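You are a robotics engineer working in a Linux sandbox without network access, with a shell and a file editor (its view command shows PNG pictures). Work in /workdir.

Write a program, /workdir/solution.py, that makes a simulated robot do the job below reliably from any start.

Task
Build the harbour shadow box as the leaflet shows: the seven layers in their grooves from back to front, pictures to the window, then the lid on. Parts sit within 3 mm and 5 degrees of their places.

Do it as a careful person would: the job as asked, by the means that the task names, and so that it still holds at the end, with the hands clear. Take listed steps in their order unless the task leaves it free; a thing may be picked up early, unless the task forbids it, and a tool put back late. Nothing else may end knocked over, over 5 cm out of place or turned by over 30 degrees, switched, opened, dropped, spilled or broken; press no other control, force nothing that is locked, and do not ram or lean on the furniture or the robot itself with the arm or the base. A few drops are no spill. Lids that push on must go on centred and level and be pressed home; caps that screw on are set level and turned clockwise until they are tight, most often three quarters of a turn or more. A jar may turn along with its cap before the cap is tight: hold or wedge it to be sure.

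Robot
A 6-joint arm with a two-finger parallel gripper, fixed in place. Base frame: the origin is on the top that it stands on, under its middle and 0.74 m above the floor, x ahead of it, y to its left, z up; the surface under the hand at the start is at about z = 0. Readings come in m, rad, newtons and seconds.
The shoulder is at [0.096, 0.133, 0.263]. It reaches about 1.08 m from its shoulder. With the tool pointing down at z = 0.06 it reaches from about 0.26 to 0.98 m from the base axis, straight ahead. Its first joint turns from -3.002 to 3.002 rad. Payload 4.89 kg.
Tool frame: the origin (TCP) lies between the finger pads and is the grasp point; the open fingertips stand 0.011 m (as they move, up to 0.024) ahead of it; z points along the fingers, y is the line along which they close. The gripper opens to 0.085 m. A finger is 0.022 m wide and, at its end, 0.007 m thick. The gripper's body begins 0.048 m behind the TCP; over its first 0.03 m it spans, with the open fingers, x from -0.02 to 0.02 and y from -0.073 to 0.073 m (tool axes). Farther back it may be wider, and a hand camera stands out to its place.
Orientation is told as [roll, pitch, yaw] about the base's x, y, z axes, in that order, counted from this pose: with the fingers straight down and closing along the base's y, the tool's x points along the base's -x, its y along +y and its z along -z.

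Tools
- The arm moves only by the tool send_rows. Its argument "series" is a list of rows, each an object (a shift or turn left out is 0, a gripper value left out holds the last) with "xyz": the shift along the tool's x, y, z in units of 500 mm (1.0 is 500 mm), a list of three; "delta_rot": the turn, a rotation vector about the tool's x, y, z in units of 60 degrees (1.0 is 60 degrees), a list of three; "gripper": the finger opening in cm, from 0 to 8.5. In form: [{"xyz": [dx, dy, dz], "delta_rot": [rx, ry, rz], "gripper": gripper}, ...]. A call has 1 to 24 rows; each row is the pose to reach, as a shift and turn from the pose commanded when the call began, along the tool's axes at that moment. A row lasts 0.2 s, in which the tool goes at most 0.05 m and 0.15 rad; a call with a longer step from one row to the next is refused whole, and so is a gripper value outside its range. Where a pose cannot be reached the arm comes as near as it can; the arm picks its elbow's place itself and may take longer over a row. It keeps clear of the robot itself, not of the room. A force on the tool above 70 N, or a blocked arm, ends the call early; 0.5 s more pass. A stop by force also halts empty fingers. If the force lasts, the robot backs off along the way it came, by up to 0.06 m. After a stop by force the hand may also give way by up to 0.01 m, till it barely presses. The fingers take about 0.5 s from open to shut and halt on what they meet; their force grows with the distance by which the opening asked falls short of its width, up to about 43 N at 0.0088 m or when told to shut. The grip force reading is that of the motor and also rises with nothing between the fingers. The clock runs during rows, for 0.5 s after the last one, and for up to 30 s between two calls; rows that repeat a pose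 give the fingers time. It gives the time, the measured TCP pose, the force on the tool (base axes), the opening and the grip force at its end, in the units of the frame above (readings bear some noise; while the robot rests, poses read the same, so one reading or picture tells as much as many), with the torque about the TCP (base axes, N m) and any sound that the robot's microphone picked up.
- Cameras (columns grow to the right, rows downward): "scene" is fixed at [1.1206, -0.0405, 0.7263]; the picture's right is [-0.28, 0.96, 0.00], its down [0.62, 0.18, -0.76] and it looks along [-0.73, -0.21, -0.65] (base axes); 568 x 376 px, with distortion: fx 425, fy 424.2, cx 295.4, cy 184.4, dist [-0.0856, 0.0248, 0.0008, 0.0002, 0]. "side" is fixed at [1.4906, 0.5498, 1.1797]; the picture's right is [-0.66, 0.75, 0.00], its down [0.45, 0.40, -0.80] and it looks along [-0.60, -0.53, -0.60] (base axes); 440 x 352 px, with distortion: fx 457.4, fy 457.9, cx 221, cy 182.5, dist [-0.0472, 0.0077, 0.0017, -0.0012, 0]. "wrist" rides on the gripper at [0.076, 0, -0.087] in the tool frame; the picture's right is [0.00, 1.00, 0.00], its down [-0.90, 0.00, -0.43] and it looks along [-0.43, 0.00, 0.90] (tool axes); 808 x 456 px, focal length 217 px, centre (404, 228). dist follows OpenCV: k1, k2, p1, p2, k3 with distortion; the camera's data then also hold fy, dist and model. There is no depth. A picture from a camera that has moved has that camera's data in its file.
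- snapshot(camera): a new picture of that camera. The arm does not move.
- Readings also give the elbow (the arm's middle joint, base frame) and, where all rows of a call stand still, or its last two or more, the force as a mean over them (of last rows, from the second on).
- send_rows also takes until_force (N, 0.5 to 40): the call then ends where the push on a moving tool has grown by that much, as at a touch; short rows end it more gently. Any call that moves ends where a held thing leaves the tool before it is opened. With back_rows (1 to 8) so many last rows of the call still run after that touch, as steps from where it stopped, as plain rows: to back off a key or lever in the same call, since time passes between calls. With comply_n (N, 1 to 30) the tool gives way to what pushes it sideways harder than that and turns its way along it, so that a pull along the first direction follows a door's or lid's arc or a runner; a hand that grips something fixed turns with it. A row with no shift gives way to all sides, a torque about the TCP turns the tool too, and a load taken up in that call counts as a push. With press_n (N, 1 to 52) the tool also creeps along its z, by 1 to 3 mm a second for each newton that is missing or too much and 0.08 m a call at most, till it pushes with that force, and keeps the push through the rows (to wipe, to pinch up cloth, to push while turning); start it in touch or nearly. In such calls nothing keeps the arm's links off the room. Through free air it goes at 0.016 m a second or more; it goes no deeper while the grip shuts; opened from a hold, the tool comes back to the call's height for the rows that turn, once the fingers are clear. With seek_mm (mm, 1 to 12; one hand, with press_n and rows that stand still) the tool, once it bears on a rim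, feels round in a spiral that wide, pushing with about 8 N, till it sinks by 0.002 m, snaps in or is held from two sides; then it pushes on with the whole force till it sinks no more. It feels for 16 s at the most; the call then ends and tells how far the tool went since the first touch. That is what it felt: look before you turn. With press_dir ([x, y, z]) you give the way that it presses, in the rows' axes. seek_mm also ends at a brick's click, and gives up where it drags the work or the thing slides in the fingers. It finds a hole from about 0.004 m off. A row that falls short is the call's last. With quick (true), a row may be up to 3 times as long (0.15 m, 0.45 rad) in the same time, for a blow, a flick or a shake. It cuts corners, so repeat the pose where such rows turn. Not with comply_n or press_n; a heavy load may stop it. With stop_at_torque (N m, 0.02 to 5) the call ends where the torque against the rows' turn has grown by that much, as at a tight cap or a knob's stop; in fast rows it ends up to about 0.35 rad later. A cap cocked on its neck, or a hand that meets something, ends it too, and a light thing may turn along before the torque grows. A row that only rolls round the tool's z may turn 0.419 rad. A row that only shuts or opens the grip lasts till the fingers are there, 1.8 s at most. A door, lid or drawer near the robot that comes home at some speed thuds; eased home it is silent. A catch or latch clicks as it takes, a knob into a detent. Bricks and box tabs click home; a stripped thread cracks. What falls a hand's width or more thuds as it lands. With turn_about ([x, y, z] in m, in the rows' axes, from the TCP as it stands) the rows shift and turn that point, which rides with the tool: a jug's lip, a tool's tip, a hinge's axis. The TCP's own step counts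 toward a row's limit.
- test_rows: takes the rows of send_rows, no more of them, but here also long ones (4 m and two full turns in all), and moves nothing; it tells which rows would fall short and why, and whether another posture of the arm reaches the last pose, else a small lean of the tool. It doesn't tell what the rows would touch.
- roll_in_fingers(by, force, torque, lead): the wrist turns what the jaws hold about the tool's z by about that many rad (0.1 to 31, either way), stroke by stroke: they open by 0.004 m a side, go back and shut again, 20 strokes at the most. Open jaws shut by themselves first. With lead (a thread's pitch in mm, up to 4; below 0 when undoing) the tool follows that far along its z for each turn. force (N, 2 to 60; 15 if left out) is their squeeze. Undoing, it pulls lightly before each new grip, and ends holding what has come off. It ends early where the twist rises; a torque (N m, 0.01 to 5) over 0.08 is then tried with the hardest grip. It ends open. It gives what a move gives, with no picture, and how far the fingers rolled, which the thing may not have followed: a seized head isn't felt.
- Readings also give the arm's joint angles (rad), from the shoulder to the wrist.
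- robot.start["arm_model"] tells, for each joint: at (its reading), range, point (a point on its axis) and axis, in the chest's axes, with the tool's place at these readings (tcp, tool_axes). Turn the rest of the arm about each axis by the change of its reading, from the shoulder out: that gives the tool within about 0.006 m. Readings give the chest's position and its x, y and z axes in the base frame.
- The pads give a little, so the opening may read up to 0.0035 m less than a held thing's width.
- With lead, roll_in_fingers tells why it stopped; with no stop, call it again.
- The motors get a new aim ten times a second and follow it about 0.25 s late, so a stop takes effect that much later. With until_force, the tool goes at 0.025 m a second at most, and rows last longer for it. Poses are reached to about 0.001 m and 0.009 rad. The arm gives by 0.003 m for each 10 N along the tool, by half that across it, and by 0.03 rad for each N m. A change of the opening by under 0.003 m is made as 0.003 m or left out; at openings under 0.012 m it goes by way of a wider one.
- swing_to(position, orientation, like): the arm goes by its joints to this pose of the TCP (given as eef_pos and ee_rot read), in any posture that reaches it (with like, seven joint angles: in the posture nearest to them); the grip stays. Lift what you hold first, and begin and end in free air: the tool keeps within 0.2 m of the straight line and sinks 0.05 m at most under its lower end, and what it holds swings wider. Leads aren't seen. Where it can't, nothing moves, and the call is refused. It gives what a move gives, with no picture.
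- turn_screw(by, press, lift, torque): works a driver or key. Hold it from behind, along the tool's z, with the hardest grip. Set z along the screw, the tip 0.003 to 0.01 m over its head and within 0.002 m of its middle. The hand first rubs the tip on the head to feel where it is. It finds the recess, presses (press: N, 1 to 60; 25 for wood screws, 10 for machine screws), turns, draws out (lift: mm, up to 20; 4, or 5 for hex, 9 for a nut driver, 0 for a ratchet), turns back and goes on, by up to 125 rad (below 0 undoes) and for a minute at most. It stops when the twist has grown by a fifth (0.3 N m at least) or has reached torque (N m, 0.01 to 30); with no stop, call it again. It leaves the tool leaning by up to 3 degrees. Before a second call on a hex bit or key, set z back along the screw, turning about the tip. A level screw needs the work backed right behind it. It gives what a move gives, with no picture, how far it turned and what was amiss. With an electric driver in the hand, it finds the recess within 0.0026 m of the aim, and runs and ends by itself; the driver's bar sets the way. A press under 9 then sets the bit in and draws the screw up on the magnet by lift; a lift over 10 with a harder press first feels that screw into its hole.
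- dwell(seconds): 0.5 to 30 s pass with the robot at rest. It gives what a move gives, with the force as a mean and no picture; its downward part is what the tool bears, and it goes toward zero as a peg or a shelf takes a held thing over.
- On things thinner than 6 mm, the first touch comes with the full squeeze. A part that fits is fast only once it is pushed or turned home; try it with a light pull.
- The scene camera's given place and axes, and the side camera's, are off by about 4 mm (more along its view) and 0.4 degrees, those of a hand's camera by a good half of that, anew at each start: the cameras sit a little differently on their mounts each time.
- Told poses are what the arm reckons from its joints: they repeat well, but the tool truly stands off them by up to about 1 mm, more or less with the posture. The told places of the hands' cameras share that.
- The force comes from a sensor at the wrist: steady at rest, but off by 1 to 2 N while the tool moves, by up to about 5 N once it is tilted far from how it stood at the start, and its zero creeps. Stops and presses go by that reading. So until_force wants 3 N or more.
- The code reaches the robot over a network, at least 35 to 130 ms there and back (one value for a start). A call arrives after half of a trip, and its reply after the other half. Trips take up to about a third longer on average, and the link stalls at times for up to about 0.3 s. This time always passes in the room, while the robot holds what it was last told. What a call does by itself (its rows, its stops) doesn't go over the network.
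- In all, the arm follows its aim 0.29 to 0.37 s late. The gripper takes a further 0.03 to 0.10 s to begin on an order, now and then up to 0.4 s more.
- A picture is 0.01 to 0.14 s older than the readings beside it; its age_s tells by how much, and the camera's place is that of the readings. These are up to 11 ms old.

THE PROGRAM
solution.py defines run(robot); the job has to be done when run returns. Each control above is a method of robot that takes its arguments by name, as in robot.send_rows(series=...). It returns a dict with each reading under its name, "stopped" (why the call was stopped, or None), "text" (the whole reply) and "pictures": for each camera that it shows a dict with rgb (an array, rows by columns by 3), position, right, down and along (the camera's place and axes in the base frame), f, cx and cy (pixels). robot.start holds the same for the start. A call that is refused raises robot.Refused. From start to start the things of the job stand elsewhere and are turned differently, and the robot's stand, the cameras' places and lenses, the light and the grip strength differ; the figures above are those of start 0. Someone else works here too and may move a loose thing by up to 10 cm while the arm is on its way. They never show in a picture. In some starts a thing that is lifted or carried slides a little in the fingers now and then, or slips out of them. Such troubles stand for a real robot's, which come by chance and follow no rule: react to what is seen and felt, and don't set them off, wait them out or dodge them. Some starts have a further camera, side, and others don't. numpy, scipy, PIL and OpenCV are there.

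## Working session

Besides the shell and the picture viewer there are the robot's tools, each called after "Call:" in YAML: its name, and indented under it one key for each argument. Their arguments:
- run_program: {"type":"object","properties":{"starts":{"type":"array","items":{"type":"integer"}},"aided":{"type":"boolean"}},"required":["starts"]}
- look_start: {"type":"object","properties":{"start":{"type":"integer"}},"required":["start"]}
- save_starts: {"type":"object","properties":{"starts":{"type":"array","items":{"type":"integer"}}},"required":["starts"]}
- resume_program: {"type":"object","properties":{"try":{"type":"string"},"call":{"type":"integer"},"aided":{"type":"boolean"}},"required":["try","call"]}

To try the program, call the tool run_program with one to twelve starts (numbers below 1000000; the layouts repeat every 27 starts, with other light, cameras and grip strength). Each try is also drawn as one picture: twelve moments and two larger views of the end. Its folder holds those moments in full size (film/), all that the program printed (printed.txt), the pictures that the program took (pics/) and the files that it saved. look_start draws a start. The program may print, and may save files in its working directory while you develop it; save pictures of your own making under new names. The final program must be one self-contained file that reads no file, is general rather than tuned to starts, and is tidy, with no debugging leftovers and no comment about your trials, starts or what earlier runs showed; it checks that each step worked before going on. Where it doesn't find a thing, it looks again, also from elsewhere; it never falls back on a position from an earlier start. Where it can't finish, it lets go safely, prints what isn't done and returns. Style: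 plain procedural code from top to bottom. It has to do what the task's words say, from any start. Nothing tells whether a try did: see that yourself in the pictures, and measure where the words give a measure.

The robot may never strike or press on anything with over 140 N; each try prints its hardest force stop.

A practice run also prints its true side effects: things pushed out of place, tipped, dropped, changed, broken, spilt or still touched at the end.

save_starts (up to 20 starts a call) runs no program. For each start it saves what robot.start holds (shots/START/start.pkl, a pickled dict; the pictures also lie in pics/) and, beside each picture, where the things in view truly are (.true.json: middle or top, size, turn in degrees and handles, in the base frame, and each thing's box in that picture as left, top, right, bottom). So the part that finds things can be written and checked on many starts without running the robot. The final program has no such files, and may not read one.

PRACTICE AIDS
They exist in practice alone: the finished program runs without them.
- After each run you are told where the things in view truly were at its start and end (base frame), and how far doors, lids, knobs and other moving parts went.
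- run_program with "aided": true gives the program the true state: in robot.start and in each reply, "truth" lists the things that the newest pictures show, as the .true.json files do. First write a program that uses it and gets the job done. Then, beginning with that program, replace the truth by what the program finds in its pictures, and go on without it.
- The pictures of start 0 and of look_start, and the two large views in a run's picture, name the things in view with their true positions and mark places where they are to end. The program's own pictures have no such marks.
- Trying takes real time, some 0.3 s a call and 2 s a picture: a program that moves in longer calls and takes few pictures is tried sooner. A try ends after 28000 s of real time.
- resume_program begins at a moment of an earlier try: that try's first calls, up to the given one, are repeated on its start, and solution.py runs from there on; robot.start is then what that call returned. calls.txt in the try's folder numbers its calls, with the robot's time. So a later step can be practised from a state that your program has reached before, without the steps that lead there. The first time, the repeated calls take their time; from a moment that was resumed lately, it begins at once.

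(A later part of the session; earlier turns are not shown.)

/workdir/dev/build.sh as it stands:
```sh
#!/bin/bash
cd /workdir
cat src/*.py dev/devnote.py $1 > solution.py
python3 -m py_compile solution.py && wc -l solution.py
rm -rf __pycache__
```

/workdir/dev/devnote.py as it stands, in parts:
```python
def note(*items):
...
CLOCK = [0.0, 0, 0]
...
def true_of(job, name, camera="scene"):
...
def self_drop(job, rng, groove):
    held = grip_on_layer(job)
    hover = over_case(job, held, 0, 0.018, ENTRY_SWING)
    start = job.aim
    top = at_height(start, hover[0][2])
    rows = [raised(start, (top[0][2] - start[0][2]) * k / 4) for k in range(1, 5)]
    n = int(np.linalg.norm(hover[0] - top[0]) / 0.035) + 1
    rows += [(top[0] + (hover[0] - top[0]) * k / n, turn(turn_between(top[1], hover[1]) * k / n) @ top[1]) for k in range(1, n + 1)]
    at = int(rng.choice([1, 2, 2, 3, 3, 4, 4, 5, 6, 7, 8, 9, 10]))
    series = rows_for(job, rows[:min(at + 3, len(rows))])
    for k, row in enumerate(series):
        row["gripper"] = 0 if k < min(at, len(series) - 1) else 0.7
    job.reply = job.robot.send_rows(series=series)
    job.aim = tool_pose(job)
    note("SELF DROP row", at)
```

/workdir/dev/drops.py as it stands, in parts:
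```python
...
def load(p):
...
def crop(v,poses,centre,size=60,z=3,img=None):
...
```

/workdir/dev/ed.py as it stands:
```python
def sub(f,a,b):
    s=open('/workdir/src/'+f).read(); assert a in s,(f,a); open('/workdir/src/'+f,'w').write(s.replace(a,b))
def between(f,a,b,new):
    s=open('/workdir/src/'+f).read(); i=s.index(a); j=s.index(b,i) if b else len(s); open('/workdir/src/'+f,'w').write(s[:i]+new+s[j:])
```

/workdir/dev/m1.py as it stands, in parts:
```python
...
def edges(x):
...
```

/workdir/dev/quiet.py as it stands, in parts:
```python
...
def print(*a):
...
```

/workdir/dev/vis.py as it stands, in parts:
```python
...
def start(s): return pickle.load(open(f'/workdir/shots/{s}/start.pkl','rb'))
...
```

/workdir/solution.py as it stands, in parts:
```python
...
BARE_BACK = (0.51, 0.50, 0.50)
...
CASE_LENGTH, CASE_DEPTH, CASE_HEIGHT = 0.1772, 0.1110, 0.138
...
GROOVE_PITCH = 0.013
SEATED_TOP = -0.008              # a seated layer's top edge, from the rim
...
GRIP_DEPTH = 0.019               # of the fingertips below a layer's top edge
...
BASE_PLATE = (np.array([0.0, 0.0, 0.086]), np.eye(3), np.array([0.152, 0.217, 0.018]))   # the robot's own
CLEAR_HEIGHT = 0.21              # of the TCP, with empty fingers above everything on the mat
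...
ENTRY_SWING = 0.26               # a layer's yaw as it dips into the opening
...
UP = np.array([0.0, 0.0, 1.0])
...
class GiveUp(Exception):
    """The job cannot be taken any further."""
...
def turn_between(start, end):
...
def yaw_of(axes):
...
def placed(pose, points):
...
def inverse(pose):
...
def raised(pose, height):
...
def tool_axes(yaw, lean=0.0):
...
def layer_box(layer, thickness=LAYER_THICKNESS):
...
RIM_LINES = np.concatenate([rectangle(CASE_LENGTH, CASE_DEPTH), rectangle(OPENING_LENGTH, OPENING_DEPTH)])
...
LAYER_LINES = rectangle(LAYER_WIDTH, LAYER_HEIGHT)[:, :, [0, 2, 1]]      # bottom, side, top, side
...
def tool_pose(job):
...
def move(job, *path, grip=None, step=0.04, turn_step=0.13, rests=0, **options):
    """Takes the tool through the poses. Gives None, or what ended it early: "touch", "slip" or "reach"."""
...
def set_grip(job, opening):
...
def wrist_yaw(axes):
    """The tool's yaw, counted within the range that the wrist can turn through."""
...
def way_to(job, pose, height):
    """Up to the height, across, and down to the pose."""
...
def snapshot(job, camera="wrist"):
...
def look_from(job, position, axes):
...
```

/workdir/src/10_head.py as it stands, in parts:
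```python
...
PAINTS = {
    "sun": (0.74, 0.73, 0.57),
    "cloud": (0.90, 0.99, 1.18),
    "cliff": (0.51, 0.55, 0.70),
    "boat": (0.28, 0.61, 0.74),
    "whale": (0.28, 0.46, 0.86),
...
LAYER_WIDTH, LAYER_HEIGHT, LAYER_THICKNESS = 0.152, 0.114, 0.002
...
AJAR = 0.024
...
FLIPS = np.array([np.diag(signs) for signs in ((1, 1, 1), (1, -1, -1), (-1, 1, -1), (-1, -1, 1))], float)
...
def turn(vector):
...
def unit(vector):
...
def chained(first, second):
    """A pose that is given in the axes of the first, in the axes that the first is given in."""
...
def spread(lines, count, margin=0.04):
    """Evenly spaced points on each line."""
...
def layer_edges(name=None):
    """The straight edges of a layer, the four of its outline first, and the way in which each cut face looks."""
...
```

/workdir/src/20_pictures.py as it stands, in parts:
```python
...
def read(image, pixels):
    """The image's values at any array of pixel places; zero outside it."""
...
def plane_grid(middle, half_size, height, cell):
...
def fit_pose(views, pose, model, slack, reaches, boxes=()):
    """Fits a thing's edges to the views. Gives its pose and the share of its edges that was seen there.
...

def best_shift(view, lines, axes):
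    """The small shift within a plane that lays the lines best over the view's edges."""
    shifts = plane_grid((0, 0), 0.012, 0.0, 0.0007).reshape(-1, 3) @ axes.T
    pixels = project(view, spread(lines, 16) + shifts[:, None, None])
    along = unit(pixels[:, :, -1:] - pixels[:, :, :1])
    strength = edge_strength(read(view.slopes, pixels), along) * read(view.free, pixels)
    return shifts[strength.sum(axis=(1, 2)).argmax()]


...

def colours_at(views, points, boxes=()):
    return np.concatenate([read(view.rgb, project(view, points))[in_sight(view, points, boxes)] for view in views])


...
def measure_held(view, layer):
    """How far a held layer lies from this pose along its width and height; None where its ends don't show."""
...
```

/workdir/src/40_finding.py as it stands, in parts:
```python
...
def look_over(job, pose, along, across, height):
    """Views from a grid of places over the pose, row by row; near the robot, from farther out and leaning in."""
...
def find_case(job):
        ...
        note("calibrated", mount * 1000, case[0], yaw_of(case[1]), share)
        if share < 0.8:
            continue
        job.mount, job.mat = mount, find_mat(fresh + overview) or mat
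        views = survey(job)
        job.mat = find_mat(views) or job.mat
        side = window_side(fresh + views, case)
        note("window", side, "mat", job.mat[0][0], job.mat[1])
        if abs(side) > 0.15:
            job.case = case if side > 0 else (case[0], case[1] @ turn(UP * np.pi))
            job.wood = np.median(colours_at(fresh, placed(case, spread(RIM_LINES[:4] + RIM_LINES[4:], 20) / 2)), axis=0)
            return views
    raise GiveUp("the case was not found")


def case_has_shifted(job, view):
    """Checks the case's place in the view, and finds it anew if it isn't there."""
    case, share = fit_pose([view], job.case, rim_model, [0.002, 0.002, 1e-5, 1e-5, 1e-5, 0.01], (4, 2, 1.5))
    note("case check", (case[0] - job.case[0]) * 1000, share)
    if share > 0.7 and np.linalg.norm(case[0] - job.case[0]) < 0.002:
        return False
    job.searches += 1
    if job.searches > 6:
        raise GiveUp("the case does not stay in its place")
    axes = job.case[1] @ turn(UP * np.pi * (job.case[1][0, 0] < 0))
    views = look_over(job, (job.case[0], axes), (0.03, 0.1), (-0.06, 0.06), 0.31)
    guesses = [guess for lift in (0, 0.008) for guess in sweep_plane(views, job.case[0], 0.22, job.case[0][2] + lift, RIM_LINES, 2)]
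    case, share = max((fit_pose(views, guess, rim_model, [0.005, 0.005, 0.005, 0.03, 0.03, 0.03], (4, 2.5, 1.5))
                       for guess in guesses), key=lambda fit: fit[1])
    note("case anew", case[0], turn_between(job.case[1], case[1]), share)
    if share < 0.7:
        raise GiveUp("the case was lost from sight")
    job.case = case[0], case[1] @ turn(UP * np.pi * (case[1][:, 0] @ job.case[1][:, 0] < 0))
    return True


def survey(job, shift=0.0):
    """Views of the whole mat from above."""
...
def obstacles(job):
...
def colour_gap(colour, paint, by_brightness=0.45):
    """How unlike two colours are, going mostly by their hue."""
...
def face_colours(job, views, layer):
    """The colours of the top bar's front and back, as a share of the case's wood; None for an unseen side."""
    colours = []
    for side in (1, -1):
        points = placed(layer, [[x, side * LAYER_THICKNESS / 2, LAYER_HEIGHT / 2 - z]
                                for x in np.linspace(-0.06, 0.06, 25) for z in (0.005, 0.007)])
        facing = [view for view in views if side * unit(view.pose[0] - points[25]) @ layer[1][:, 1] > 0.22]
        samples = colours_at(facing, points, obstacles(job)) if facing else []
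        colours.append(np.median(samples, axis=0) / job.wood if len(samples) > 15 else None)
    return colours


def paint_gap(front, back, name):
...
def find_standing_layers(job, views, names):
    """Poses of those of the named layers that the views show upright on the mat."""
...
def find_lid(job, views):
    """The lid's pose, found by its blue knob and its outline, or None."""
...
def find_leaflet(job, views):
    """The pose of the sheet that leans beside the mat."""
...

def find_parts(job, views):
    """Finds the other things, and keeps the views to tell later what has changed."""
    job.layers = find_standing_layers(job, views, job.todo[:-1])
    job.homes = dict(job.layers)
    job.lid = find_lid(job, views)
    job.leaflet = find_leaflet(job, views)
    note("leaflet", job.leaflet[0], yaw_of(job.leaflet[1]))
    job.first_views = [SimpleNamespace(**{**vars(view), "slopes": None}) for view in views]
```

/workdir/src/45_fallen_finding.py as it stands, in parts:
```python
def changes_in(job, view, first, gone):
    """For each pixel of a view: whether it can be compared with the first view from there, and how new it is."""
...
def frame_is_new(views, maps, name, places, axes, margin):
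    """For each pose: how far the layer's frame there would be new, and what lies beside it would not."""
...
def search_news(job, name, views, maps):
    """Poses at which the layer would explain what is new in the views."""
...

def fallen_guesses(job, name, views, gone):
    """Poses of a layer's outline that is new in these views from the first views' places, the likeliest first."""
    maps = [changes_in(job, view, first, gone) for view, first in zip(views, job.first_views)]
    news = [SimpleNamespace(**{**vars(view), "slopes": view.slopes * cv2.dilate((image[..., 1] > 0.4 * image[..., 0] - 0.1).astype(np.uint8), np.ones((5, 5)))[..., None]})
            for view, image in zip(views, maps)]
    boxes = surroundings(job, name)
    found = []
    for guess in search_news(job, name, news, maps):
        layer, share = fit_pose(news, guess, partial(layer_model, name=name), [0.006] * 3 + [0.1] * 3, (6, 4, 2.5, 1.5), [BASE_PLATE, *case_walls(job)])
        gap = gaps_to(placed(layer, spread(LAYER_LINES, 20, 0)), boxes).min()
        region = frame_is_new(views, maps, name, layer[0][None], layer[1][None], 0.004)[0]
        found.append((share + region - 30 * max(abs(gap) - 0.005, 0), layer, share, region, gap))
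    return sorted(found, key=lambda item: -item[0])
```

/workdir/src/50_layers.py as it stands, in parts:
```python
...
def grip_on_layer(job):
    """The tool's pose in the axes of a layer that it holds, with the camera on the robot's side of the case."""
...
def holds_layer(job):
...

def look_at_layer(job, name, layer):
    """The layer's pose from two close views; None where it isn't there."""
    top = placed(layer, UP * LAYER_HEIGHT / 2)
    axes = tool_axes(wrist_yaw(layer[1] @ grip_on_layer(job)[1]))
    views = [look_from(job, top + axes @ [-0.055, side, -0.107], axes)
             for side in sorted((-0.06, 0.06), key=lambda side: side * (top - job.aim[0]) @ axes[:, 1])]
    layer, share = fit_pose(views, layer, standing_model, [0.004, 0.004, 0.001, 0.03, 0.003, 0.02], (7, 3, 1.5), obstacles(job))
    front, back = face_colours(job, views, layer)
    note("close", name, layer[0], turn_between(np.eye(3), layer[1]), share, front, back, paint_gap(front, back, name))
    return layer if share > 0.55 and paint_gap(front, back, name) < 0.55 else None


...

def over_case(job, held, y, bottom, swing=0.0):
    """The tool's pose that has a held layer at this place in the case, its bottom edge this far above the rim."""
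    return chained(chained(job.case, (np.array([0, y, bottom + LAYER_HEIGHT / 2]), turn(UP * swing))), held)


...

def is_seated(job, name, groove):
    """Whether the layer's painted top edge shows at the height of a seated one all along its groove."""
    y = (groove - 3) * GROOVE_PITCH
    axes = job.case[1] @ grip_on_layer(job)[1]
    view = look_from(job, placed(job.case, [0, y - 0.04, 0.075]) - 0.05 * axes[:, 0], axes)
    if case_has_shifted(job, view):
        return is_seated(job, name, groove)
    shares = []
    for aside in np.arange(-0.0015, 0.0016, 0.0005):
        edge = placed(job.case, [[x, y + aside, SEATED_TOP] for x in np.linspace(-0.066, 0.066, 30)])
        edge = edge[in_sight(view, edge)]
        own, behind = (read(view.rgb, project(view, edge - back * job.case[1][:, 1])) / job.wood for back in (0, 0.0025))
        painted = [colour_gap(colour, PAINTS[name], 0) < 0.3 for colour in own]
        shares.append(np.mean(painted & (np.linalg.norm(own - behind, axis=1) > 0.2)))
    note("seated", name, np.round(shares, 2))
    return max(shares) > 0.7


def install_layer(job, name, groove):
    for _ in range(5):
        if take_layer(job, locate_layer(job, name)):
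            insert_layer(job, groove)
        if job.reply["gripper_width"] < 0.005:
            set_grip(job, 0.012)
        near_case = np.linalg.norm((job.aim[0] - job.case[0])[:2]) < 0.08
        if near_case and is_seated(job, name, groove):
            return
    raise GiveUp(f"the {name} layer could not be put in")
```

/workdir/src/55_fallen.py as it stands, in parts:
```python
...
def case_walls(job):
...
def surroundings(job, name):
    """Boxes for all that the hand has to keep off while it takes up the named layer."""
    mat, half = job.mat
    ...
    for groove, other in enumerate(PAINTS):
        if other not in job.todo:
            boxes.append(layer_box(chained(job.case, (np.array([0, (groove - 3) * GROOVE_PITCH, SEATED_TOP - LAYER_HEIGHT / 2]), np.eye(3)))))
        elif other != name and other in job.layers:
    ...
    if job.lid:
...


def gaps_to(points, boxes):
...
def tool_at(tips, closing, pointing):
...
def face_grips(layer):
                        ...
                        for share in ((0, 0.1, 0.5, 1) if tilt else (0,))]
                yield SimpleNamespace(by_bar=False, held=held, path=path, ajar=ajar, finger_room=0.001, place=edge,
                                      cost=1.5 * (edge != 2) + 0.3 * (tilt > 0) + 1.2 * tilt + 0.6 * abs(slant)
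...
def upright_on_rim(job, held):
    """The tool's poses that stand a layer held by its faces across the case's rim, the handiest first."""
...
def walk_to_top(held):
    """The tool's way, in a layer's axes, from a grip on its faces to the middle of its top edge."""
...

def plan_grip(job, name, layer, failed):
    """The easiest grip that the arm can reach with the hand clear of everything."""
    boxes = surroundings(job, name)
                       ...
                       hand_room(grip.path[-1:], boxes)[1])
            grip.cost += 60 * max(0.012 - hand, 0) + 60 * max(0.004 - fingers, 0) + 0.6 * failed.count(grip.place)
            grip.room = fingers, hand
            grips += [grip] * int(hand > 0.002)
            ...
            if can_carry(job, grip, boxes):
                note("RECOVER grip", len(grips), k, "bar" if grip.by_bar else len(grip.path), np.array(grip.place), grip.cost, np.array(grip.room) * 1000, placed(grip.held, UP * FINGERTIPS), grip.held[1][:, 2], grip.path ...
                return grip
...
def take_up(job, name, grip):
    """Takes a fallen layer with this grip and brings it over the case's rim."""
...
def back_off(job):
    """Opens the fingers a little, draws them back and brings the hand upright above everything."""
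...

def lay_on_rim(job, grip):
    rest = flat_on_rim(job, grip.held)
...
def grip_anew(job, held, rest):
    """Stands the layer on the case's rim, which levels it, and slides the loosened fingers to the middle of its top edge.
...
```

```bash
cd /workdir && cp -r src src_v2 && grep -h "slides" runs/01[345]_*/log.txt | head -30; grep -c . runs/014_*/calls.txt; python3 dev/rep.py 014 9 | head -70
```

```text
[78|50|23] slides [-0.0072  0.      0.004 ] [-0.0001  0.      0.0019] [-0.0033  0.      0.0069]
[95|61|26] slides [-0.0019  0.      0.001 ] [-0.0003  0.      0.0043] [-0.0025  0.      0.0066]
[158|99|36] slides [-0.0002  0.     -0.0054] [-0.0002  0.      0.0009] [-0.0006  0.     -0.0018]
[78|50|23] slides [-0.0042  0.      0.0021] [-0.0017  0.      0.006 ] [-0.0005  0.      0.0055]
[94|61|26] slides [-0.0044  0.      0.0028] [-0.0028  0.      0.0064] [-0.0007  0.      0.0052]
[126|82|32] slides [-0.0026  0.      0.    ] [-0.0026  0.      0.0015] [ 0.0004  0.     -0.0013]
[158|103|38] slides [-0.0019  0.     -0.0042] [-0.0021  0.      0.0013] [-0.0002  0.     -0.0008]
[190|124|44] slides [-0.002   0.      0.0027] [-0.0005  0.     -0.0013] [-0.0005  0.     -0.0017]
[222|145|50] slides [-0.0015  0.      0.0009] [-0.0008  0.      0.001 ] [0.0001 0.     0.0001]
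[78|50|23] slides [-0.0044  0.      0.0019] [0.0004 0.     0.0024] [0.0006 0.     0.0051]
[165|105|37] slides [-0.0001  0.     -0.0175] [ 0.0003  0.     -0.0012] [ 0.0003  0.     -0.0012]
[159|101|40] slides [0.0006 0.     0.0044] [ 0.0001  0.     -0.0003] [-0.0001  0.     -0.0004]
[80|50|23] slides [-0.0034  0.      0.0014] [-0.0004  0.      0.0026] None
[140|88|33] slides [ 0.0002  0.     -0.0084] [ 0.0003  0.     -0.0001] [-0.0003  0.     -0.0009]
[76|50|23] slides [-0.0033  0.      0.0009] [-0.0004  0.      0.0013] None
[119|80|31] slides [0.0002 0.     0.0052] [-0.0002  0.      0.001 ] [ 0.0003  0.     -0.0001]
[202|135|45] slides [ 0.0016  0.     -0.0014] [ 0.0006  0.     -0.0013] [ 0.0008  0.     -0.0013]
[260|173|55] slides None [-0.0003  0.     -0.0016] [-0.0007  0.     -0.0016]
[98|67|27] slides [ 0.0106  0.     -0.0093] [ 0.0005  0.     -0.0026] [ 0.0001  0.     -0.0028]
runs/014_start123/calls.txt:105
runs/014_start124/calls.txt:192
runs/014_start125/calls.txt:238
runs/014_start126/calls.txt:183
runs/014_start127/calls.txt:143
runs/014_start128/calls.txt:195
runs/014_start129/calls.txt:182
runs/014_start130/calls.txt:199
runs/014_start131/calls.txt:211
runs/014_start132/calls.txt:183
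== 014_start123 d: the sun layer was not found. Not done: sun, cloud, cliff, boat, whale, surf, kelp, lid.
   sun [72|45|20] STOP [ 0.2975 -0.399   0.283 ] [-0.002  0.007  0.047] [ 0.1 -1.  -0.7] 0.0 23.7 SLIP row 6
== 014_start124 Stopped: the whale layer was not found. Not done: whale, surf, kelp, lid.
   sun [78|50|23] slides [-0.0072  0.      0.004 ] [-0.0001  0.      0.0019] [-0.0033  0.      0.0069]
   sun [95|61|26] slides [-0.0019  0.      0.001 ] [-0.0003  0.      0.0043] [-0.0025  0.      0.0066]
   cliff [158|99|36] slides [-0.0002  0.     -0.0054] [-0.0002  0.      0.0009] [-0.0006  0.     -0.0018]
   whale [213|132|43] STOP [ 0.6552 -0.1346  0.2788] [-0.002  0.     0.   ] [-0.3 -0.4 -0.4] 0.0 24.4 SLIP row 4
== 014_start125 Stopped: the kelp layer was not found. Not done: kelp, lid.
   sun [78|50|23] slides [-0.0042  0.      0.0021] [-0.0017  0.      0.006 ] [-0.0005  0.      0.0055]
   sun [94|61|26] slides [-0.0044  0.      0.0028] [-0.0028  0.      0.0064] [-0.0007  0.      0.0052]
   cloud [126|82|32] slides [-0.0026  0.      0.    ] [-0.0026  0.      0.0015] [ 0.0004  0.     -0.0013]
   cliff [158|103|38] slides [-0.0019  0.     -0.0042] [-0.0021  0.      0.0013] [-0.0002  0.     -0.0008]
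   boat [190|124|44] slides [-0.002   0.      0.0027] [-0.0005  0.     -0.0013] [-0.0005  0.     -0.0017]
   whale [222|145|50] slides [-0.0015  0.      0.0009] [-0.0008  0.      0.001 ] [0.0001 0.     0.0001]
   kelp [272|178|57] STOP [ 0.7043 -0.343   0.2623] [0.    0.    0.002] [ 0.4 -0.3 -0.5] 0.0 21.3 SLIP row 4
== 014_start126 The shadow box is built.
    [36|23|11] STOP [ 0.2092 -0.0742  0.3305] [-0.004 -0.002 -0.004] [-0.4 -0.5 -0.2] 0.025 0.1 reach
   sun [78|50|23] slides [-0.0044  0.      0.0019] [0.0004 0.     0.0024] [0.0006 0.     0.0051]
   boat [165|105|37] slides [-0.0001  0.     -0.0175] [ 0.0003  0.     -0.0012] [ 0.0003  0.     -0.0012]
== 014_start127 Stopped: the cliff layer was not found. Not done: cliff, boat, whale, surf, kelp, lid.
   cliff [126|79|28] STOP [ 0.704  -0.4226  0.2712] [0.    0.002 0.002] [-0.5  0.   0.5] 0.0 23.0 SLIP row 4
== 014_start128 The shadow box is built.
   cliff [159|101|40] slides [0.0006 0.     0.0044] [ 0.0001  0.     -0.0003] [-0.0001  0.     -0.0004]
== 014_start129 The shadow box is built.
    [47|31|15] STOP [ 0.821  -0.4186  0.3291] [-0.004 -0.007  0.003] [-0.5 -0.1 -0.6] 0.025 0.0 reach
   sun [80|50|23] slides [-0.0034  0.      0.0014] [-0.0004  0.      0.0026] None
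   cliff [140|88|33] slides [ 0.0002  0.     -0.0084] [ 0.0003  0.     -0.0001] [-0.0003  0.     -0.0009]
== 014_start130 The shadow box is built.
   sun [76|50|23] slides [-0.0033  0.      0.0009] [-0.0004  0.      0.0013] None
   cloud [100|65|26] STOP [ 0.7036 -0.2135  0.1484] [ 0.     0.    -0.002] [0.3 1.2 0.4] 0.0 20.9 SLIP row 2
   cloud [119|80|31] slides [0.0002 0.     0.0052] [-0.0002  0.      0.001 ] [ 0.0003  0.     -0.0001]
   whale [202|135|45] slides [ 0.0016  0.     -0.0014] [ 0.0006  0.     -0.0013] [ 0.0008  0.     -0.0013]
   kelp [260|173|55] slides None [-0.0003  0.     -0.0016] [-0.0007  0.     -0.0016]
== 014_start131 Stopped: the kelp layer was not found. Not done: kelp, lid.
   cloud [98|67|27] slides [ 0.0106  0.     -0.0093] [ 0.0005  0.     -0.0026] [ 0.0001  0.     -0.0028]
   kelp [225|151|46] STOP [ 0.7056 -0.2431  0.2793] [-0.002 -0.002  0.   ] [0.5 0.  0.2] 0.0 18.6 SLIP row 4
== 014_start132 The shadow box is built.
   surf [205|129|40] STOP [ 0.254  -0.3666  0.1479] [0.002 0.002 0.005] [ 0.3 -0.1 -0.3] 0.0 20.4 SLIP row 2
```

```bash
cd /workdir && ls shots | wc -l; python3 - <<'E'
import glob,json,numpy as np
rows=[]
for p in sorted(glob.glob('/workdir/runs/*/pics/000_scene.json'))+sorted(glob.glob('/workdir/shots/*/pics/*scene.json')):
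    d=json.load(open(p)); s=p.split('/')[3].split('start')[-1]
    rows.append((int(s),tuple(np.round(d['position'],2)),round(d['f']),round(d['cx']*2),len(glob.glob(p.replace('scene','side')))))
for r in sorted(set(rows)): print(r[0],*r[1],*r[2:],end=' | ')
E
```

```text
30
0 1.12 -0.04 0.73 425 591 1 | 1 1.42 0.2 0.82 480 591 1 | 2 1.02 0.47 1.03 480 591 1 | 3 0.96 0.17 0.79 402 591 1 | 4 1.21 0.16 1.08 480 591 1 | 5 1.35 0.2 0.87 480 591 1 | 6 1.06 0.46 1.02 480 591 1 | 7 1.07 0.05 0.75 425 591 1 | 8 1.08 -0.05 0.78 448 591 1 | 9 0.93 -0.06 0.9 381 591 1 | 10 1.35 0.18 0.87 480 591 1 | 11 1.32 0.33 0.9 480 591 1 | 12 0.97 0.09 0.81 404 591 1 | 13 0.9 0.18 0.89 375 591 1 | 14 0.88 0.08 0.89 394 591 1 | 15 1.4 0.29 0.78 480 591 1 | 16 0.99 0.13 0.74 423 591 1 | 17 1.03 -0.26 0.84 398 591 1 | 18 1.43 0.17 0.8 480 591 1 | 19 1.44 0.25 1.47 480 591 1 | 20 1.09 0.18 0.64 480 591 1 | 21 1.16 0.05 0.66 446 591 1 | 22 1.11 0.01 0.79 420 591 1 | 23 1.31 0.29 0.96 480 591 1 | 24 1.08 0.2 1.16 480 591 1 | 25 1.07 0.18 0.68 467 591 1 | 26 1.19 0.23 1.07 480 591 1 | 27 0.89 0.09 0.88 363 591 1 | 28 1.3 0.34 0.98 480 591 1 | 29 1.28 0.27 0.93 480 591 1 | 30 1.05 0.1 0.75 430 591 1 | 31 0.93 -0.01 0.89 376 591 1 | 32 1.06 0.06 0.72 424 591 1 | 33 0.89 0.2 0.82 401 591 1 | 34 1.05 0.21 0.66 480 591 1 | 35 1.16 0.5 0.9 480 591 1 | 36 1.37 0.34 0.78 480 591 1 | 37 1.32 0.23 0.87 480 591 1 | 38 1.23 0.56 0.79 480 591 1 | 39 1.1 0.08 0.66 480 591 1 | 40 1.01 0.25 0.8 393 591 1 | 42 1.13 0.11 0.65 466 591 1 | 100 1.2 0.07 1.14 480 591 1 | 101 1.01 0.11 0.78 424 591 1 | 102 0.9 0.18 0.86 444 591 1 | 103 1.16 0.13 0.62 476 591 1 | 110 1.29 0.41 0.81 480 591 1 | 111 0.89 0.08 0.89 362 591 1 | 112 1.1 0.14 0.65 469 591 1 | 113 1.04 0.22 0.66 480 591 1 | 114 0.94 0.18 0.79 424 591 1 | 115 1.06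 0.2 0.66 480 591 1 | 116 0.91 0.18 0.83 388 591 1 | 117 1.19 -0.04 0.62 480 591 1 | 118 1.04 0.14 0.71 440 591 1 | 119 1.12 0.18 0.64 475 591 1 | 120 0.79 0.2 0.88 399 591 1 | 121 0.94 0.18 0.86 392 591 1 | 122 0.97 -0.05 0.88 379 591 1 | 123 0.96 0.14 0.81 396 591 1 | 124 0.93 0.08 0.85 430 591 1 | 125 1.09 -0.09 0.77 412 591 1 | 126 1.12 0.05 0.65 452 591 1 | 127 0.88 0.17 0.86 370 591 1 | 128 1.04 -0.04 0.84 408 591 1 | 129 0.96 0.31 0.72 425 591 1 | 130 0.88 0.22 0.93 334 591 1 | 131 1.35 0.35 0.88 480 591 1 | 132 1.09 0.16 0.66 480 591 1 | 
```

```bash
cd /workdir && cat > /tmp/e.py <<'E'
exec(open('/workdir/dev/ed.py').read())
between('55_fallen.py','def bar_grips','def face_grips','''def bar_middles(name):
    """Points on the middle lines of the bars that frame a layer's opening, each with the direction across its bar."""
    lines, outward = layer_edges(name)
    for line, across in zip(lines[4:], outward[4:]):
        length = np.linalg.norm(line[1] - line[0])
        width = np.abs(across) @ [LAYER_WIDTH / 2, 0, LAYER_HEIGHT / 2] + line[0] @ across
        for spot in spread(line, int((length - 0.013) / 0.01), 0.012 / length):
            yield spot - across * width / 2, across


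def bar_grips(name, layer):
    """Grips on a frame's bar by its two cut edges, one finger dipping into the opening."""
    upper = np.array([0, np.sign(layer[1][2, 1]), 0])
    for (spot, across), lean, dip, flip in product(bar_middles(name), np.radians(np.arange(-56, 57, 8)), (0.007, 0.002), (1, -1)):
        if dip > 0.005 or abs(lean) < 0.15:
            closing = flip * across
            pointing = turn(closing * lean) @ -upper
            lowest = np.sign(lean) * np.cross(closing, pointing) * np.sign(np.cross(closing, pointing) @ -upper * lean)
            slope = abs(np.tan(lean)) + 1e-6
            wetted = min(dip / slope, 0.022 / cos(lean) - dip * slope) + dip * slope
            corner = spot + upper * (LAYER_THICKNESS / 2 - dip) + unit(lowest - upper * (lowest @ upper)) * (wetted / 2 - dip * slope)
            held = tool_at(corner - 0.011 * lowest, closing, pointing)
            yield SimpleNamespace(by_bar=True, held=held, path=[chained(layer, held)], ajar=False,
                                  finger_room=0.001 if dip > 0.005 else -0.001, cost=1.0 + 0.4 * abs(lean) + 0.3 * (dip < 0.005))


''')
E
python3 /tmp/e.py; grep -n "BARS\|TOP_BAR" -A3 src_v1/*.py dev/*.py | head; python3 - <<'E'
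exec(open('/workdir/dev/off.py').read())
for n in PAINTS: print(n,[tuple((s[[0,2]]*1000).round().astype(int)) for s,a in bar_middles(n)])
E
```

```text
sun []
cloud [(np.int64(-70), np.int64(8)), (np.int64(-8), np.int64(49)), (np.int64(70), np.int64(14))]
cliff [(np.int64(-23), np.int64(50)), (np.int64(-12), np.int64(50)), (np.int64(-1), np.int64(50)), (np.int64(10), np.int64(50)), (np.int64(20), np.int64(50)), (np.int64(31), np.int64(50)), (np.int64(42), np.int64(50)), (np.int64(53), np.int64(50)), (np.int64(70), np.int64(30)), (np.int64(70), np.int64(17)), (np.int64(70), np.int64(5)), (np.int64(70), np.int64(-8))]
boat [(np.int64(-70), np.int64(-6)), (np.int64(-70), np.int64(6)), (np.int64(-70), np.int64(18)), (np.int64(-70), np.int64(30)), (np.int64(-53), np.int64(50)), (np.int64(-42), np.int64(50)), (np.int64(-32), np.int64(50)), (np.int64(-21), np.int64(50)), (np.int64(-11), np.int64(50)), (np.int64(0), np.int64(50)), (np.int64(11), np.int64(50)), (np.int64(21), np.int64(50)), (np.int64(32), np.int64(50)), (np.int64(42), np.int64(50)), (np.int64(53), np.int64(50)), (np.int64(70), np.int64(30)), (np.int64(70), np.int64(12))]
whale [(np.int64(-70), np.int64(-14)), (np.int64(-70), np.int64(-3)), (np.int64(-70), np.int64(8)), (np.int64(-70), np.int64(19)), (np.int64(-70), np.int64(30)), (np.int64(-53), np.int64(50)), (np.int64(-42), np.int64(50)), (np.int64(-32), np.int64(50)), (np.int64(-21), np.int64(50)), (np.int64(-11), np.int64(50)), (np.int64(0), np.int64(50)), (np.int64(11), np.int64(50)), (np.int64(21), np.int64(50)), (np.int64(32), np.int64(50)), (np.int64(42), np.int64(50)), (np.int64(53), np.int64(50)), (np.int64(70), np.int64(30)), (np.int64(70), np.int64(19)), (np.int64(70), np.int64(8)), (np.int64(70), np.int64(-3)), (np.int64(70), np.int64(-14))]
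surf [(np.int64(-70), np.int64(-14)), (np.int64(-70), np.int64(-3)), (np.int64(-70), np.int64(8)), (np.int64(-70), np.int64(19)), (np.int64(-70), np.int64(30)), (np.int64(-53), np.int64(50)), (np.int64(-42), np.int64(50)), (np.int64(-32), np.int64(50)), (np.int64(-21), np.int64(50)), (np.int64(-11), np.int64(50)), (np.int64(0), np.int64(50)), (np.int64(11), np.int64(50)), (np.int64(21), np.int64(50)), (np.int64(32), np.int64(50)), (np.int64(42), np.int64(50)), (np.int64(53), np.int64(50)), (np.int64(70), np.int64(30)), (np.int64(70), np.int64(19)), (np.int64(70), np.int64(8)), (np.int64(70), np.int64(-3)), (np.int64(70), np.int64(-14))]
kelp [(np.int64(-70), np.int64(27)), (np.int64(-53), np.int64(50)), (np.int64(-42), np.int64(50)), (np.int64(-32), np.int64(50)), (np.int64(-21), np.int64(50)), (np.int64(-11), np.int64(50)), (np.int64(0), np.int64(50)), (np.int64(11), np.int64(50)), (np.int64(21), np.int64(50)), (np.int64(32), np.int64(50)), (np.int64(42), np.int64(50)), (np.int64(53), np.int64(50)), (np.int64(70), np.int64(30))]
```

```bash
cd /workdir && ls v | head -30; python3 - <<'E'
exec(open('/workdir/dev/off.py').read())
import re
# find a wrist picture near the leaflet and enlarge
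from PIL import Image
im=Image.open('/workdir/start0/pics/000_scene.png').convert('RGB'); print(im.size)
im.crop((60,60,330,260)).resize((810,600),Image.LANCZOS).save('/workdir/v/a.png')
E
```

```text
a.png
b.png
c.png
(568, 376)
```

View /workdir/v/a.png

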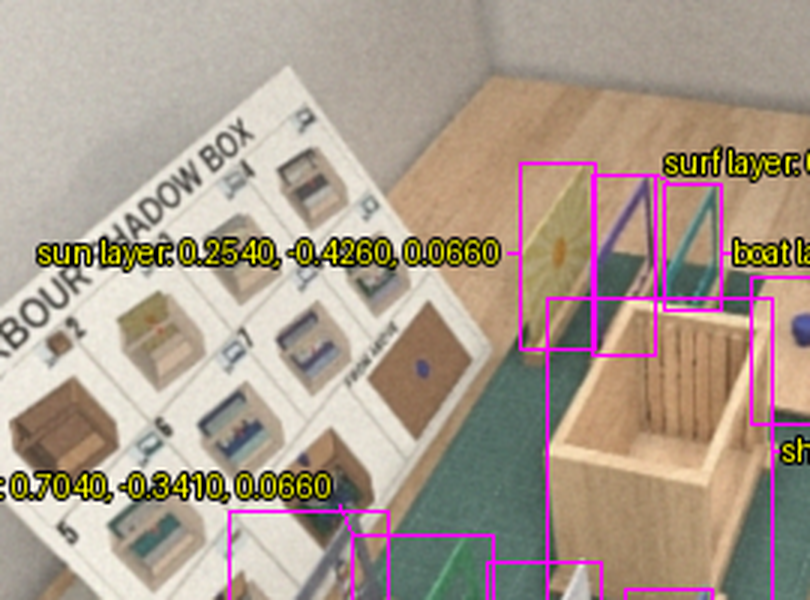

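```bash
cd /workdir && cat > /tmp/e.py <<'E'
exec(open('/workdir/dev/ed.py').read())
between('45_fallen_finding.py','def fallen_guesses',None,'''def keep_new_edges(view, changes):
    new = (changes[..., 1] > 0.4 * changes[..., 0] - 0.1).astype(np.uint8)
    view.slopes *= cv2.dilate(new, np.ones((5, 5)))[..., None]


def facing_evidence(job, name, views, layer):
    """Positive where the colours say that the layer's picture looks the way that this pose has it."""
    evidence = 0.0
    for side, colour in zip((1, -1), face_colours(job, views, layer)):
        if colour is not None:
            bare, painted = colour_gap(colour, BARE_BACK, 0), colour_gap(colour, PAINTS[name], 0)
            evidence += np.clip(side * (bare - painted), -0.15, 0.15) - max(min(bare, painted) - 0.2, 0)
    return evidence


def fit_fallen(job, name, views, maps, guess):
    """Fits a layer to the views, and scores its edges, its newness, its colours and whether it rests on something."""
    layer, share = fit_pose(views, guess, partial(layer_model, name=name), [0.006] * 3 + [0.1] * 3, (6, 4, 2.5, 1.5),
                            [BASE_PLATE, *case_walls(job)])
    gap = gaps_to(placed(layer, spread(LAYER_LINES, 20, 0)), surroundings(job, name)).min()
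    new = frame_is_new(views, maps, name, layer[0][None], layer[1][None], 0.004)[0]
    facing = facing_evidence(job, name, views, layer)
    score = share + new + facing - 30 * max(abs(gap) - 0.005, 0) + 0.05 * layer[1][:, 0] @ job.last_known[1][:, 0]
    return SimpleNamespace(pose=layer, share=share, score=score, more=(new, facing, gap))


def best_fallen(job, name, views, maps, guesses):
    fits = sorted((fit_fallen(job, name, views, maps, guess) for guess in guesses + search_news(job, name, views, maps)),
                  key=lambda fit: -fit.score)
    fits += [fit_fallen(job, name, views, maps, (fit.pose[0], fit.pose[1] @ flip)) for fit in fits[:3] for flip in FLIPS[1:]]
    note("FITS", *[f"{fit.score:.2f}" for fit in sorted(fits, key=lambda fit: -fit.score)[:6]])
    return max(fits, key=lambda fit: fit.score)


def look_near(job, layer):
    """Close views of a layer from four sides."""
    mat, half = job.mat
    x, y, _ = placed(inverse(mat), layer[0])
    across = np.clip(y, 0.06 - half[1], half[1] - 0.06) + np.array([-0.085, 0.085])
    top = placed(layer, LAYER_LINES[:, 0])[:, 2].max()
    return look_over(job, mat, (x + 0.02, x + 0.13), across, max(CLEAR_HEIGHT + 0.01, top + 0.07))


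def find_fallen(job, name, views):
    """The pose of a layer that has left its stand, or None. The views are from the places of the first views."""
    gone = [other for other in job.homes if other == name or other not in job.todo]
    maps = [changes_in(job, view, first, gone) for view, first in zip(views, job.first_views)]
    for view, changes in zip(views, maps):
        keep_new_edges(view, changes)
    fit = best_fallen(job, name, views, maps, [job.last_known])
    for _ in range(2):
        note("FALLEN far", fit.pose[0], fit.pose[1][:, 1], fit.pose[1][:, 2], fit.share, np.array(fit.more))
        looked_at = fit.pose
        fit = best_fallen(job, name, views + look_near(job, looked_at), maps, [looked_at])
        note("FALLEN near", fit.pose[0], fit.pose[1][:, 1], fit.pose[1][:, 2], fit.share, np.array(fit.more))
        if fit.share > 0.5 and np.linalg.norm(fit.pose[0] - looked_at[0]) < 0.06:
            return fit.pose
    return None
''')
sub('40_finding.py','''        samples = colours_at(facing, points, obstacles(job)) if facing else []''','''        samples = colours_at(facing, points, [BASE_PLATE, *case_walls(job)]) if facing else []''')
between('40_finding.py','def find_parts',None,'''def find_parts(job, views):
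    """Finds the other things, and keeps the views to tell later what has changed."""
    for attempt in (1, 2, 3):
        job.layers = find_standing_layers(job, views, list(PAINTS))
        if len(job.layers) == len(PAINTS):
            break
        views = survey(job, 0.015 * attempt)
    job.homes = dict(job.layers)
    job.lid = find_lid(job, views)
    job.leaflet = find_leaflet(job, views)
    note("leaflet", job.leaflet[0], yaw_of(job.leaflet[1]))
    job.first_views = [SimpleNamespace(**{**vars(view), "slopes": None}) for view in views]
''')
sub('40_finding.py','''        if abs(side) > 0.15:
''','''        if abs(side) > 0.15:
            job.scene_pose = calibrate_fixed(snapshot(job, "scene"), case)
''')
sub('40_finding.py','''    if share < 0.7:
        raise GiveUp("the case was lost from sight")
''','''    if share < 0.5:
        raise GiveUp("the case was lost from sight")
''')
sub('20_pictures.py','''def best_shift(view, lines, axes):
    """The small shift within a plane that lays the lines best over the view's edges."""
    shifts = plane_grid((0, 0), 0.012, 0.0, 0.0007).reshape(-1, 3) @ axes.T
''','''def best_shift(view, lines, axes, most=0.012):
    """The small shift within a plane that lays the lines best over the view's edges."""
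    shifts = plane_grid((0, 0), most, 0.0, 0.0007).reshape(-1, 3) @ axes.T
''')
sub('20_pictures.py','''def colours_at(''','''def calibrate_fixed(view, case):
    """The pose of a fixed camera from which the case's rim looks as it does in its view."""
    shift = best_shift(view, placed(case, RIM_LINES), view.pose[1], 0.03)
    seen, share = fit_pose([view], (case[0] + shift, case[1]), rim_model, [0.003] * 3 + [0.005] * 3, (2, 1.5, 1.5))
    note("scene camera", (seen[0] - case[0]) @ view.pose[1] * 1000, turn_between(case[1], seen[1]), share)
    return chained(chained(case, inverse(seen)), view.pose)


def colours_at(''')
between('50_layers.py','def look_at_layer','def over_case','''def look_at_layer(job, name):
    """The pose of a standing layer from two close views; None where it doesn't stand upright in its place."""
    layer = job.layers[name]
    top = placed(layer, UP * LAYER_HEIGHT / 2)
    axes = tool_axes(wrist_yaw(layer[1] @ grip_on_layer(job)[1]))
    views = [look_from(job, top + axes @ [-0.055, side, -0.107], axes)
             for side in sorted((-0.06, 0.06), key=lambda side: side * (top - job.aim[0]) @ axes[:, 1])]
    layer, share = fit_pose(views, layer, standing_model, [0.004, 0.004, 0.001, 0.03, 0.003, 0.02], (7, 3, 1.5), obstacles(job))
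    front, back = face_colours(job, views, layer)
    note("close", name, layer[0], turn_between(np.eye(3), layer[1]), share, front, back, paint_gap(front, back, name))
    return layer if share > 0.55 and paint_gap(front, back, name) < 0.55 and is_standing(job, layer) else None


def is_standing(job, layer):
    foot = layer[0][2] - LAYER_HEIGHT / 2 - (job.case[0][2] - CASE_HEIGHT)
    return layer[1][2, 2] > 0.998 and abs(foot) < 0.003


def locate_layer(job, name):
    """Looks where the layer last stood, then all over the mat and round it."""
    layer = look_at_layer(job, name) if name in job.layers else None
    for _ in range(3):
        if layer is None:
            views = [look_from(job, *first.tool) for first in job.first_views]
            job.layers = find_standing_layers(job, views, job.todo[:-1])
            layer = name in job.layers and look_at_layer(job, name) or find_fallen(job, name, views)
    if layer is None:
        raise GiveUp(f"the {name} layer was not found")
    job.last_known = layer
    return layer


def take_layer(job, layer):
    """Grips a standing layer by its top bar and lifts it out of its stand."""
    job.held = grip_on_layer(job)
    grasp = chained(layer, job.held)
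    grasp = grasp[0], tool_axes(wrist_yaw(grasp[1]))
    if move(job, *way_to(job, raised(grasp, GRIP_DEPTH + 0.012), CLEAR_HEIGHT), grip=0.025):
        return False
    if move(job, grasp, until_force=5):
        return False
    set_grip(job, 0)
    if not holds_layer(job):
        return False
    job.taken_from = grasp
    return not move(job, raised(grasp, 0.02), step=0.01) and holds_layer(job)


''')
between('50_layers.py','def over_case','def is_seated','''def over_case(job, y, bottom, swing=0.0):
    """The tool's pose that has the held layer at this place in the case, its bottom edge this far above the rim."""
    return chained(chained(job.case, (np.array([0, y, bottom + LAYER_HEIGHT / 2]), turn(UP * swing))), job.held)


def slide_in_fingers(job, name):
    """Shows the held layer to the scene camera. Gives its pose there in the axes that it was thought to have, or None."""
    x, y, _ = placed(inverse(job.case), job.scene_pose[0])
    facing = np.arctan2(-x, y)
    shown = over_case(job, 0, 0.03, (facing + np.pi / 2) % np.pi - np.pi / 2)
    if move(job, *way_to(job, shown, shown[0][2]), step=0.035, rests=1):
        return None
    view = snapshot(job, "scene")
    view.pose = job.scene_pose
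    thought = chained(tool_pose(job), inverse(job.held))
    shift = best_shift(view, placed(thought, layer_edges(name)[0]), thought[1][:, [0, 2, 1]])
    seen, share = fit_pose([view], (thought[0] + shift, thought[1]), partial(layer_model, name=name),
                           [0.003, 0.0003, 0.003, 0.002, 0.03, 0.002], (4, 2.5, 1.5))
    slide = chained(inverse(thought), seen)
    note("slide", slide[0] * 1000, turn_between(np.eye(3), slide[1])[1], share)
    spy_held(job, name, thought)
    return slide if share > 0.5 else None


def lower_into_groove(job, groove, aside):
    """Dips the layer into the opening askew, where it has room, squares it up and lowers it into its groove."""
    y = (groove - 3) * GROOVE_PITCH + aside
    entry = np.clip(y, -0.02, 0.02)
    release = over_case(job, y, SEATED_TOP - LAYER_HEIGHT + GRIP_DEPTH + (0.010 if groove in (0, 6) else 0.004))
    trouble = (move(job, over_case(job, entry, 0.018, ENTRY_SWING))
               or move(job, over_case(job, entry, -0.0035, ENTRY_SWING), until_force=3.5)
               or move(job, over_case(job, y, -0.0035), step=0.003, turn_step=0.05)
               or move(job, release, until_force=8))
    note("lowered", trouble, job.reply["eef_pos"], job.reply["ft_force"], job.reply["torque"])
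    return job.aim[0][2] < release[0][2] + (0.07 if trouble == "slip" else 0.015)


def insert_layer(job, name, groove):
    """Carries the held layer to its groove. Gives whether it went down into it, or slipped from the fingers before."""
    for attempt, aside in enumerate((0, 0, 0.001, -0.001, 0)):
        if attempt and holds_layer(job):
            grip_anew(job, upright_on_rim(job, job.held)[0])
        slide = slide_in_fingers(job, name) if holds_layer(job) else None
        hover = over_case(job, np.clip((groove - 3) * GROOVE_PITCH, -0.02, 0.02), 0.018, ENTRY_SWING)
        if not holds_layer(job) or move(job, *way_to(job, hover, hover[0][2]), rests=1) == "slip":
            return False
        view = snapshot(job)
        note("stripe", measure_held(view, chained(tool_pose(job), inverse(job.held))))
        if slide and not attempt and (abs(slide[0][2]) > 0.004 or abs(slide[1][2, 0]) > 0.02) or case_has_shifted(job, view):
            continue
        if slide:
            job.held = job.held[0] - slide[0] * [1, 0, 0], job.held[1]
        if lower_into_groove(job, groove, aside):
            return True
    raise GiveUp("a layer would not go into its groove")


''')
between('50_layers.py','def install_layer',None,'''def seat_of(job, groove):
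    return chained(job.case, (np.array([0, (groove - 3) * GROOVE_PITCH, SEATED_TOP - LAYER_HEIGHT / 2]), np.eye(3)))


def install_layer(job, name, groove):
    """Takes the layer from wherever it is, as often as it takes to get it seated."""
    job.last_known, tried = job.homes.get(name, seat_of(job, groove)), []
    for _ in range(10):
        layer = locate_layer(job, name)
        spy_found(job, name, layer)
        in_groove = np.linalg.norm(layer[0] - seat_of(job, groove)[0]) < 0.005
        if not in_groove and (take_layer(job, layer) if is_standing(job, layer) else take_fallen(job, name, layer, tried)):
            in_groove = insert_layer(job, name, groove)
            job.last_known = chained(job.aim, inverse(job.held))
        if job.reply["gripper_width"] < 0.005:
            set_grip(job, 0.012)
        if in_groove and is_seated(job, name, groove):
            return
    raise GiveUp(f"the {name} layer could not be put in")
''')
sub('55_fallen.py','''layer_box(chained(job.case, (np.array([0, (groove - 3) * GROOVE_PITCH, SEATED_TOP - LAYER_HEIGHT / 2]), np.eye(3)))))''','''layer_box(seat_of(job, groove)))''')
sub('55_fallen.py',''', finger_room=0.001, place=edge,''',''', finger_room=0.001,''')
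sub('55_fallen.py','''def plan_grip(job, name, layer, failed):
    """The easiest grip that the arm can reach with the hand clear of everything."""''','''def plan_grip(job, name, layer, tried):
    """The easiest grip that the arm can reach with the hand clear of everything, if possible away from those tried."""''')
sub('55_fallen.py','''            grip.cost += 60 * max(0.012 - hand, 0) + 60 * max(0.004 - fingers, 0) + 0.6 * failed.count(grip.place)''',
'''            grip.cost += 60 * max(0.012 - hand, 0) + 60 * max(0.004 - fingers, 0)
            grip.cost += 0.6 * sum(np.linalg.norm(grasp[0] - place) < 0.025 for place in tried)''')
sub('55_fallen.py',''' np.array(grip.place),''','')
between('55_fallen.py','def lay_on_rim',None,'''def grip_anew(job, rest):
    """Stands the layer on the case's rim, which levels it, and slides the loosened fingers to the middle of its top edge."""
    walk, layer = walk_to_top(job.held), chained(rest, inverse(job.held))
    if (move(job, *way_to(job, raised(rest, 0.03), rest[0][2] + 0.03), step=0.02) != "slip"
            and move(job, raised(rest, -0.004), until_force=5) != "slip"):
        note("RECOVER stood", (job.aim[0] - rest[0]) * 1000, job.reply["ft_force"], job.reply["torque"])
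        set_grip(job, 0.006)
        move(job, *(chained(layer, tool) for tool in walk), step=0.01, turn_step=0.08)
        set_grip(job, 0)
        job.held = walk[-1]


def take_fallen(job, name, layer, tried):
    """Gets a fallen layer into the usual grip, and gives whether it has. One that can only be taken by a bar
    is laid on the case's rim instead, where the fingers can get at its faces the next time."""
    grip = plan_grip(job, name, layer, tried)
    if take_up(job, name, grip):
        job.held = grip.held
        if grip.by_bar:
            trouble = move(job, raised(grip.rest, -0.004), until_force=3.5)
            note("RECOVER laid", trouble, (job.aim[0] - grip.rest[0]) * 1000, job.reply["ft_force"], job.reply["torque"])
        else:
            grip_anew(job, grip.rest)
            if holds_layer(job):
                return True
    else:
        tried.append(grip.path[0][0])
    job.last_known = chained(job.aim, inverse(grip.held))
    back_off(job)
    return False
''')
E
python3 /tmp/e.py
cat >> dev/devnote.py <<'E'


AIDED = [False]


def truth_now(job, name):
    if "truth" not in job.robot.start:
        return None
    for t in job.reply.get("truth") or []:
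        pass
    return true_of(job, name)


def TP(t):
    R = turn(UP * np.radians(t["yaw"])) @ turn([np.radians(t["tilt"]), 0, 0])
    return np.array(t["centre"], float), np.stack([-R[:, 0], R[:, 2], R[:, 1]], 1)


def spy_held(job, name, thought):
    t = truth_now(job, name)
    if t:
        note("   TRUE slide", (np.array(t["centre"]) - thought[0]) @ thought[1] * 1000, t["foot_top_z"][1] - t["foot_top_z"][0], t["tilt"], TP(t)[1][:, 1] @ thought[1][:, 1])


def spy_found(job, name, layer):
    if is_standing(job, layer):
        return
    t = truth_now(job, name)
    if t:
        note("   TRUE found", name, t["centre"], t["yaw"], t["tilt"], t["foot_top_z"], "off", (np.array(t["centre"]) - layer[0]) @ layer[1] * 1000, "n,u", (TP(t)[1] * layer[1]).sum(0)[1:])
E
cat > dev/x8.py <<'E'


_insert, _find_fallen, _look_near = insert_layer, find_fallen, look_near
PLAN = {}
DUMP = {}


def insert_layer(job, name, groove):
    if not PLAN:
        rng = np.random.default_rng(int(job.robot.start["pictures"]["scene"]["rgb"].sum()))
        PLAN.update(rng=rng, names=[str(n) for n in rng.choice(list(PAINTS), 2, replace=False)])
        note("PLAN", *PLAN["names"])
    if name in PLAN["names"]:
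        PLAN["names"].remove(name)
        self_drop(job, PLAN["rng"], groove)
        return False
    return _insert(job, name, groove)


def strip(views):
    return [SimpleNamespace(**{**vars(v), "slopes": None}) for v in views]


def look_near(job, layer):
    views = _look_near(job, layer)
    DUMP["near"].append(strip(views))
    return views


def find_fallen(job, name, views):
    import pickle
    DUMP["near"] = []
    keep = {k: v for k, v in vars(job).items() if k not in ("robot", "reply")}
    k = CLOCK[1]
    r = _find_fallen(job, name, views)
    pickle.dump((keep, name, strip(views), DUMP["near"], r, truth_now(job, name)), open(f"fallen_{k}.pkl", "wb"))
    return r
E
sed -i 's/over_case(job, held, 0, 0.018, ENTRY_SWING)/over_case(job, 0, 0.018, ENTRY_SWING)/' dev/devnote.py; dev/build.sh dev/x8.py; python3 -m pyflakes solution.py 2>/dev/null | head; df -h /workdir | tail -1
```

```text
1634 solution.py
/dev/vda        252G  4.5G   77G   6% /
```

```bash
cd /workdir && cat > /tmp/e.py <<'E'
exec(open('/workdir/dev/ed.py').read())
sub('50_layers.py','''        if job.reply["gripper_width"] < 0.005:
            set_grip(job, 0.012)
        if in_groove and''','''        set_grip(job, 0.012 if in_groove else AJAR)
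        if in_groove and''')
E
python3 /tmp/e.py; dev/build.sh dev/x8.py
```

```text
1633 solution.py
```

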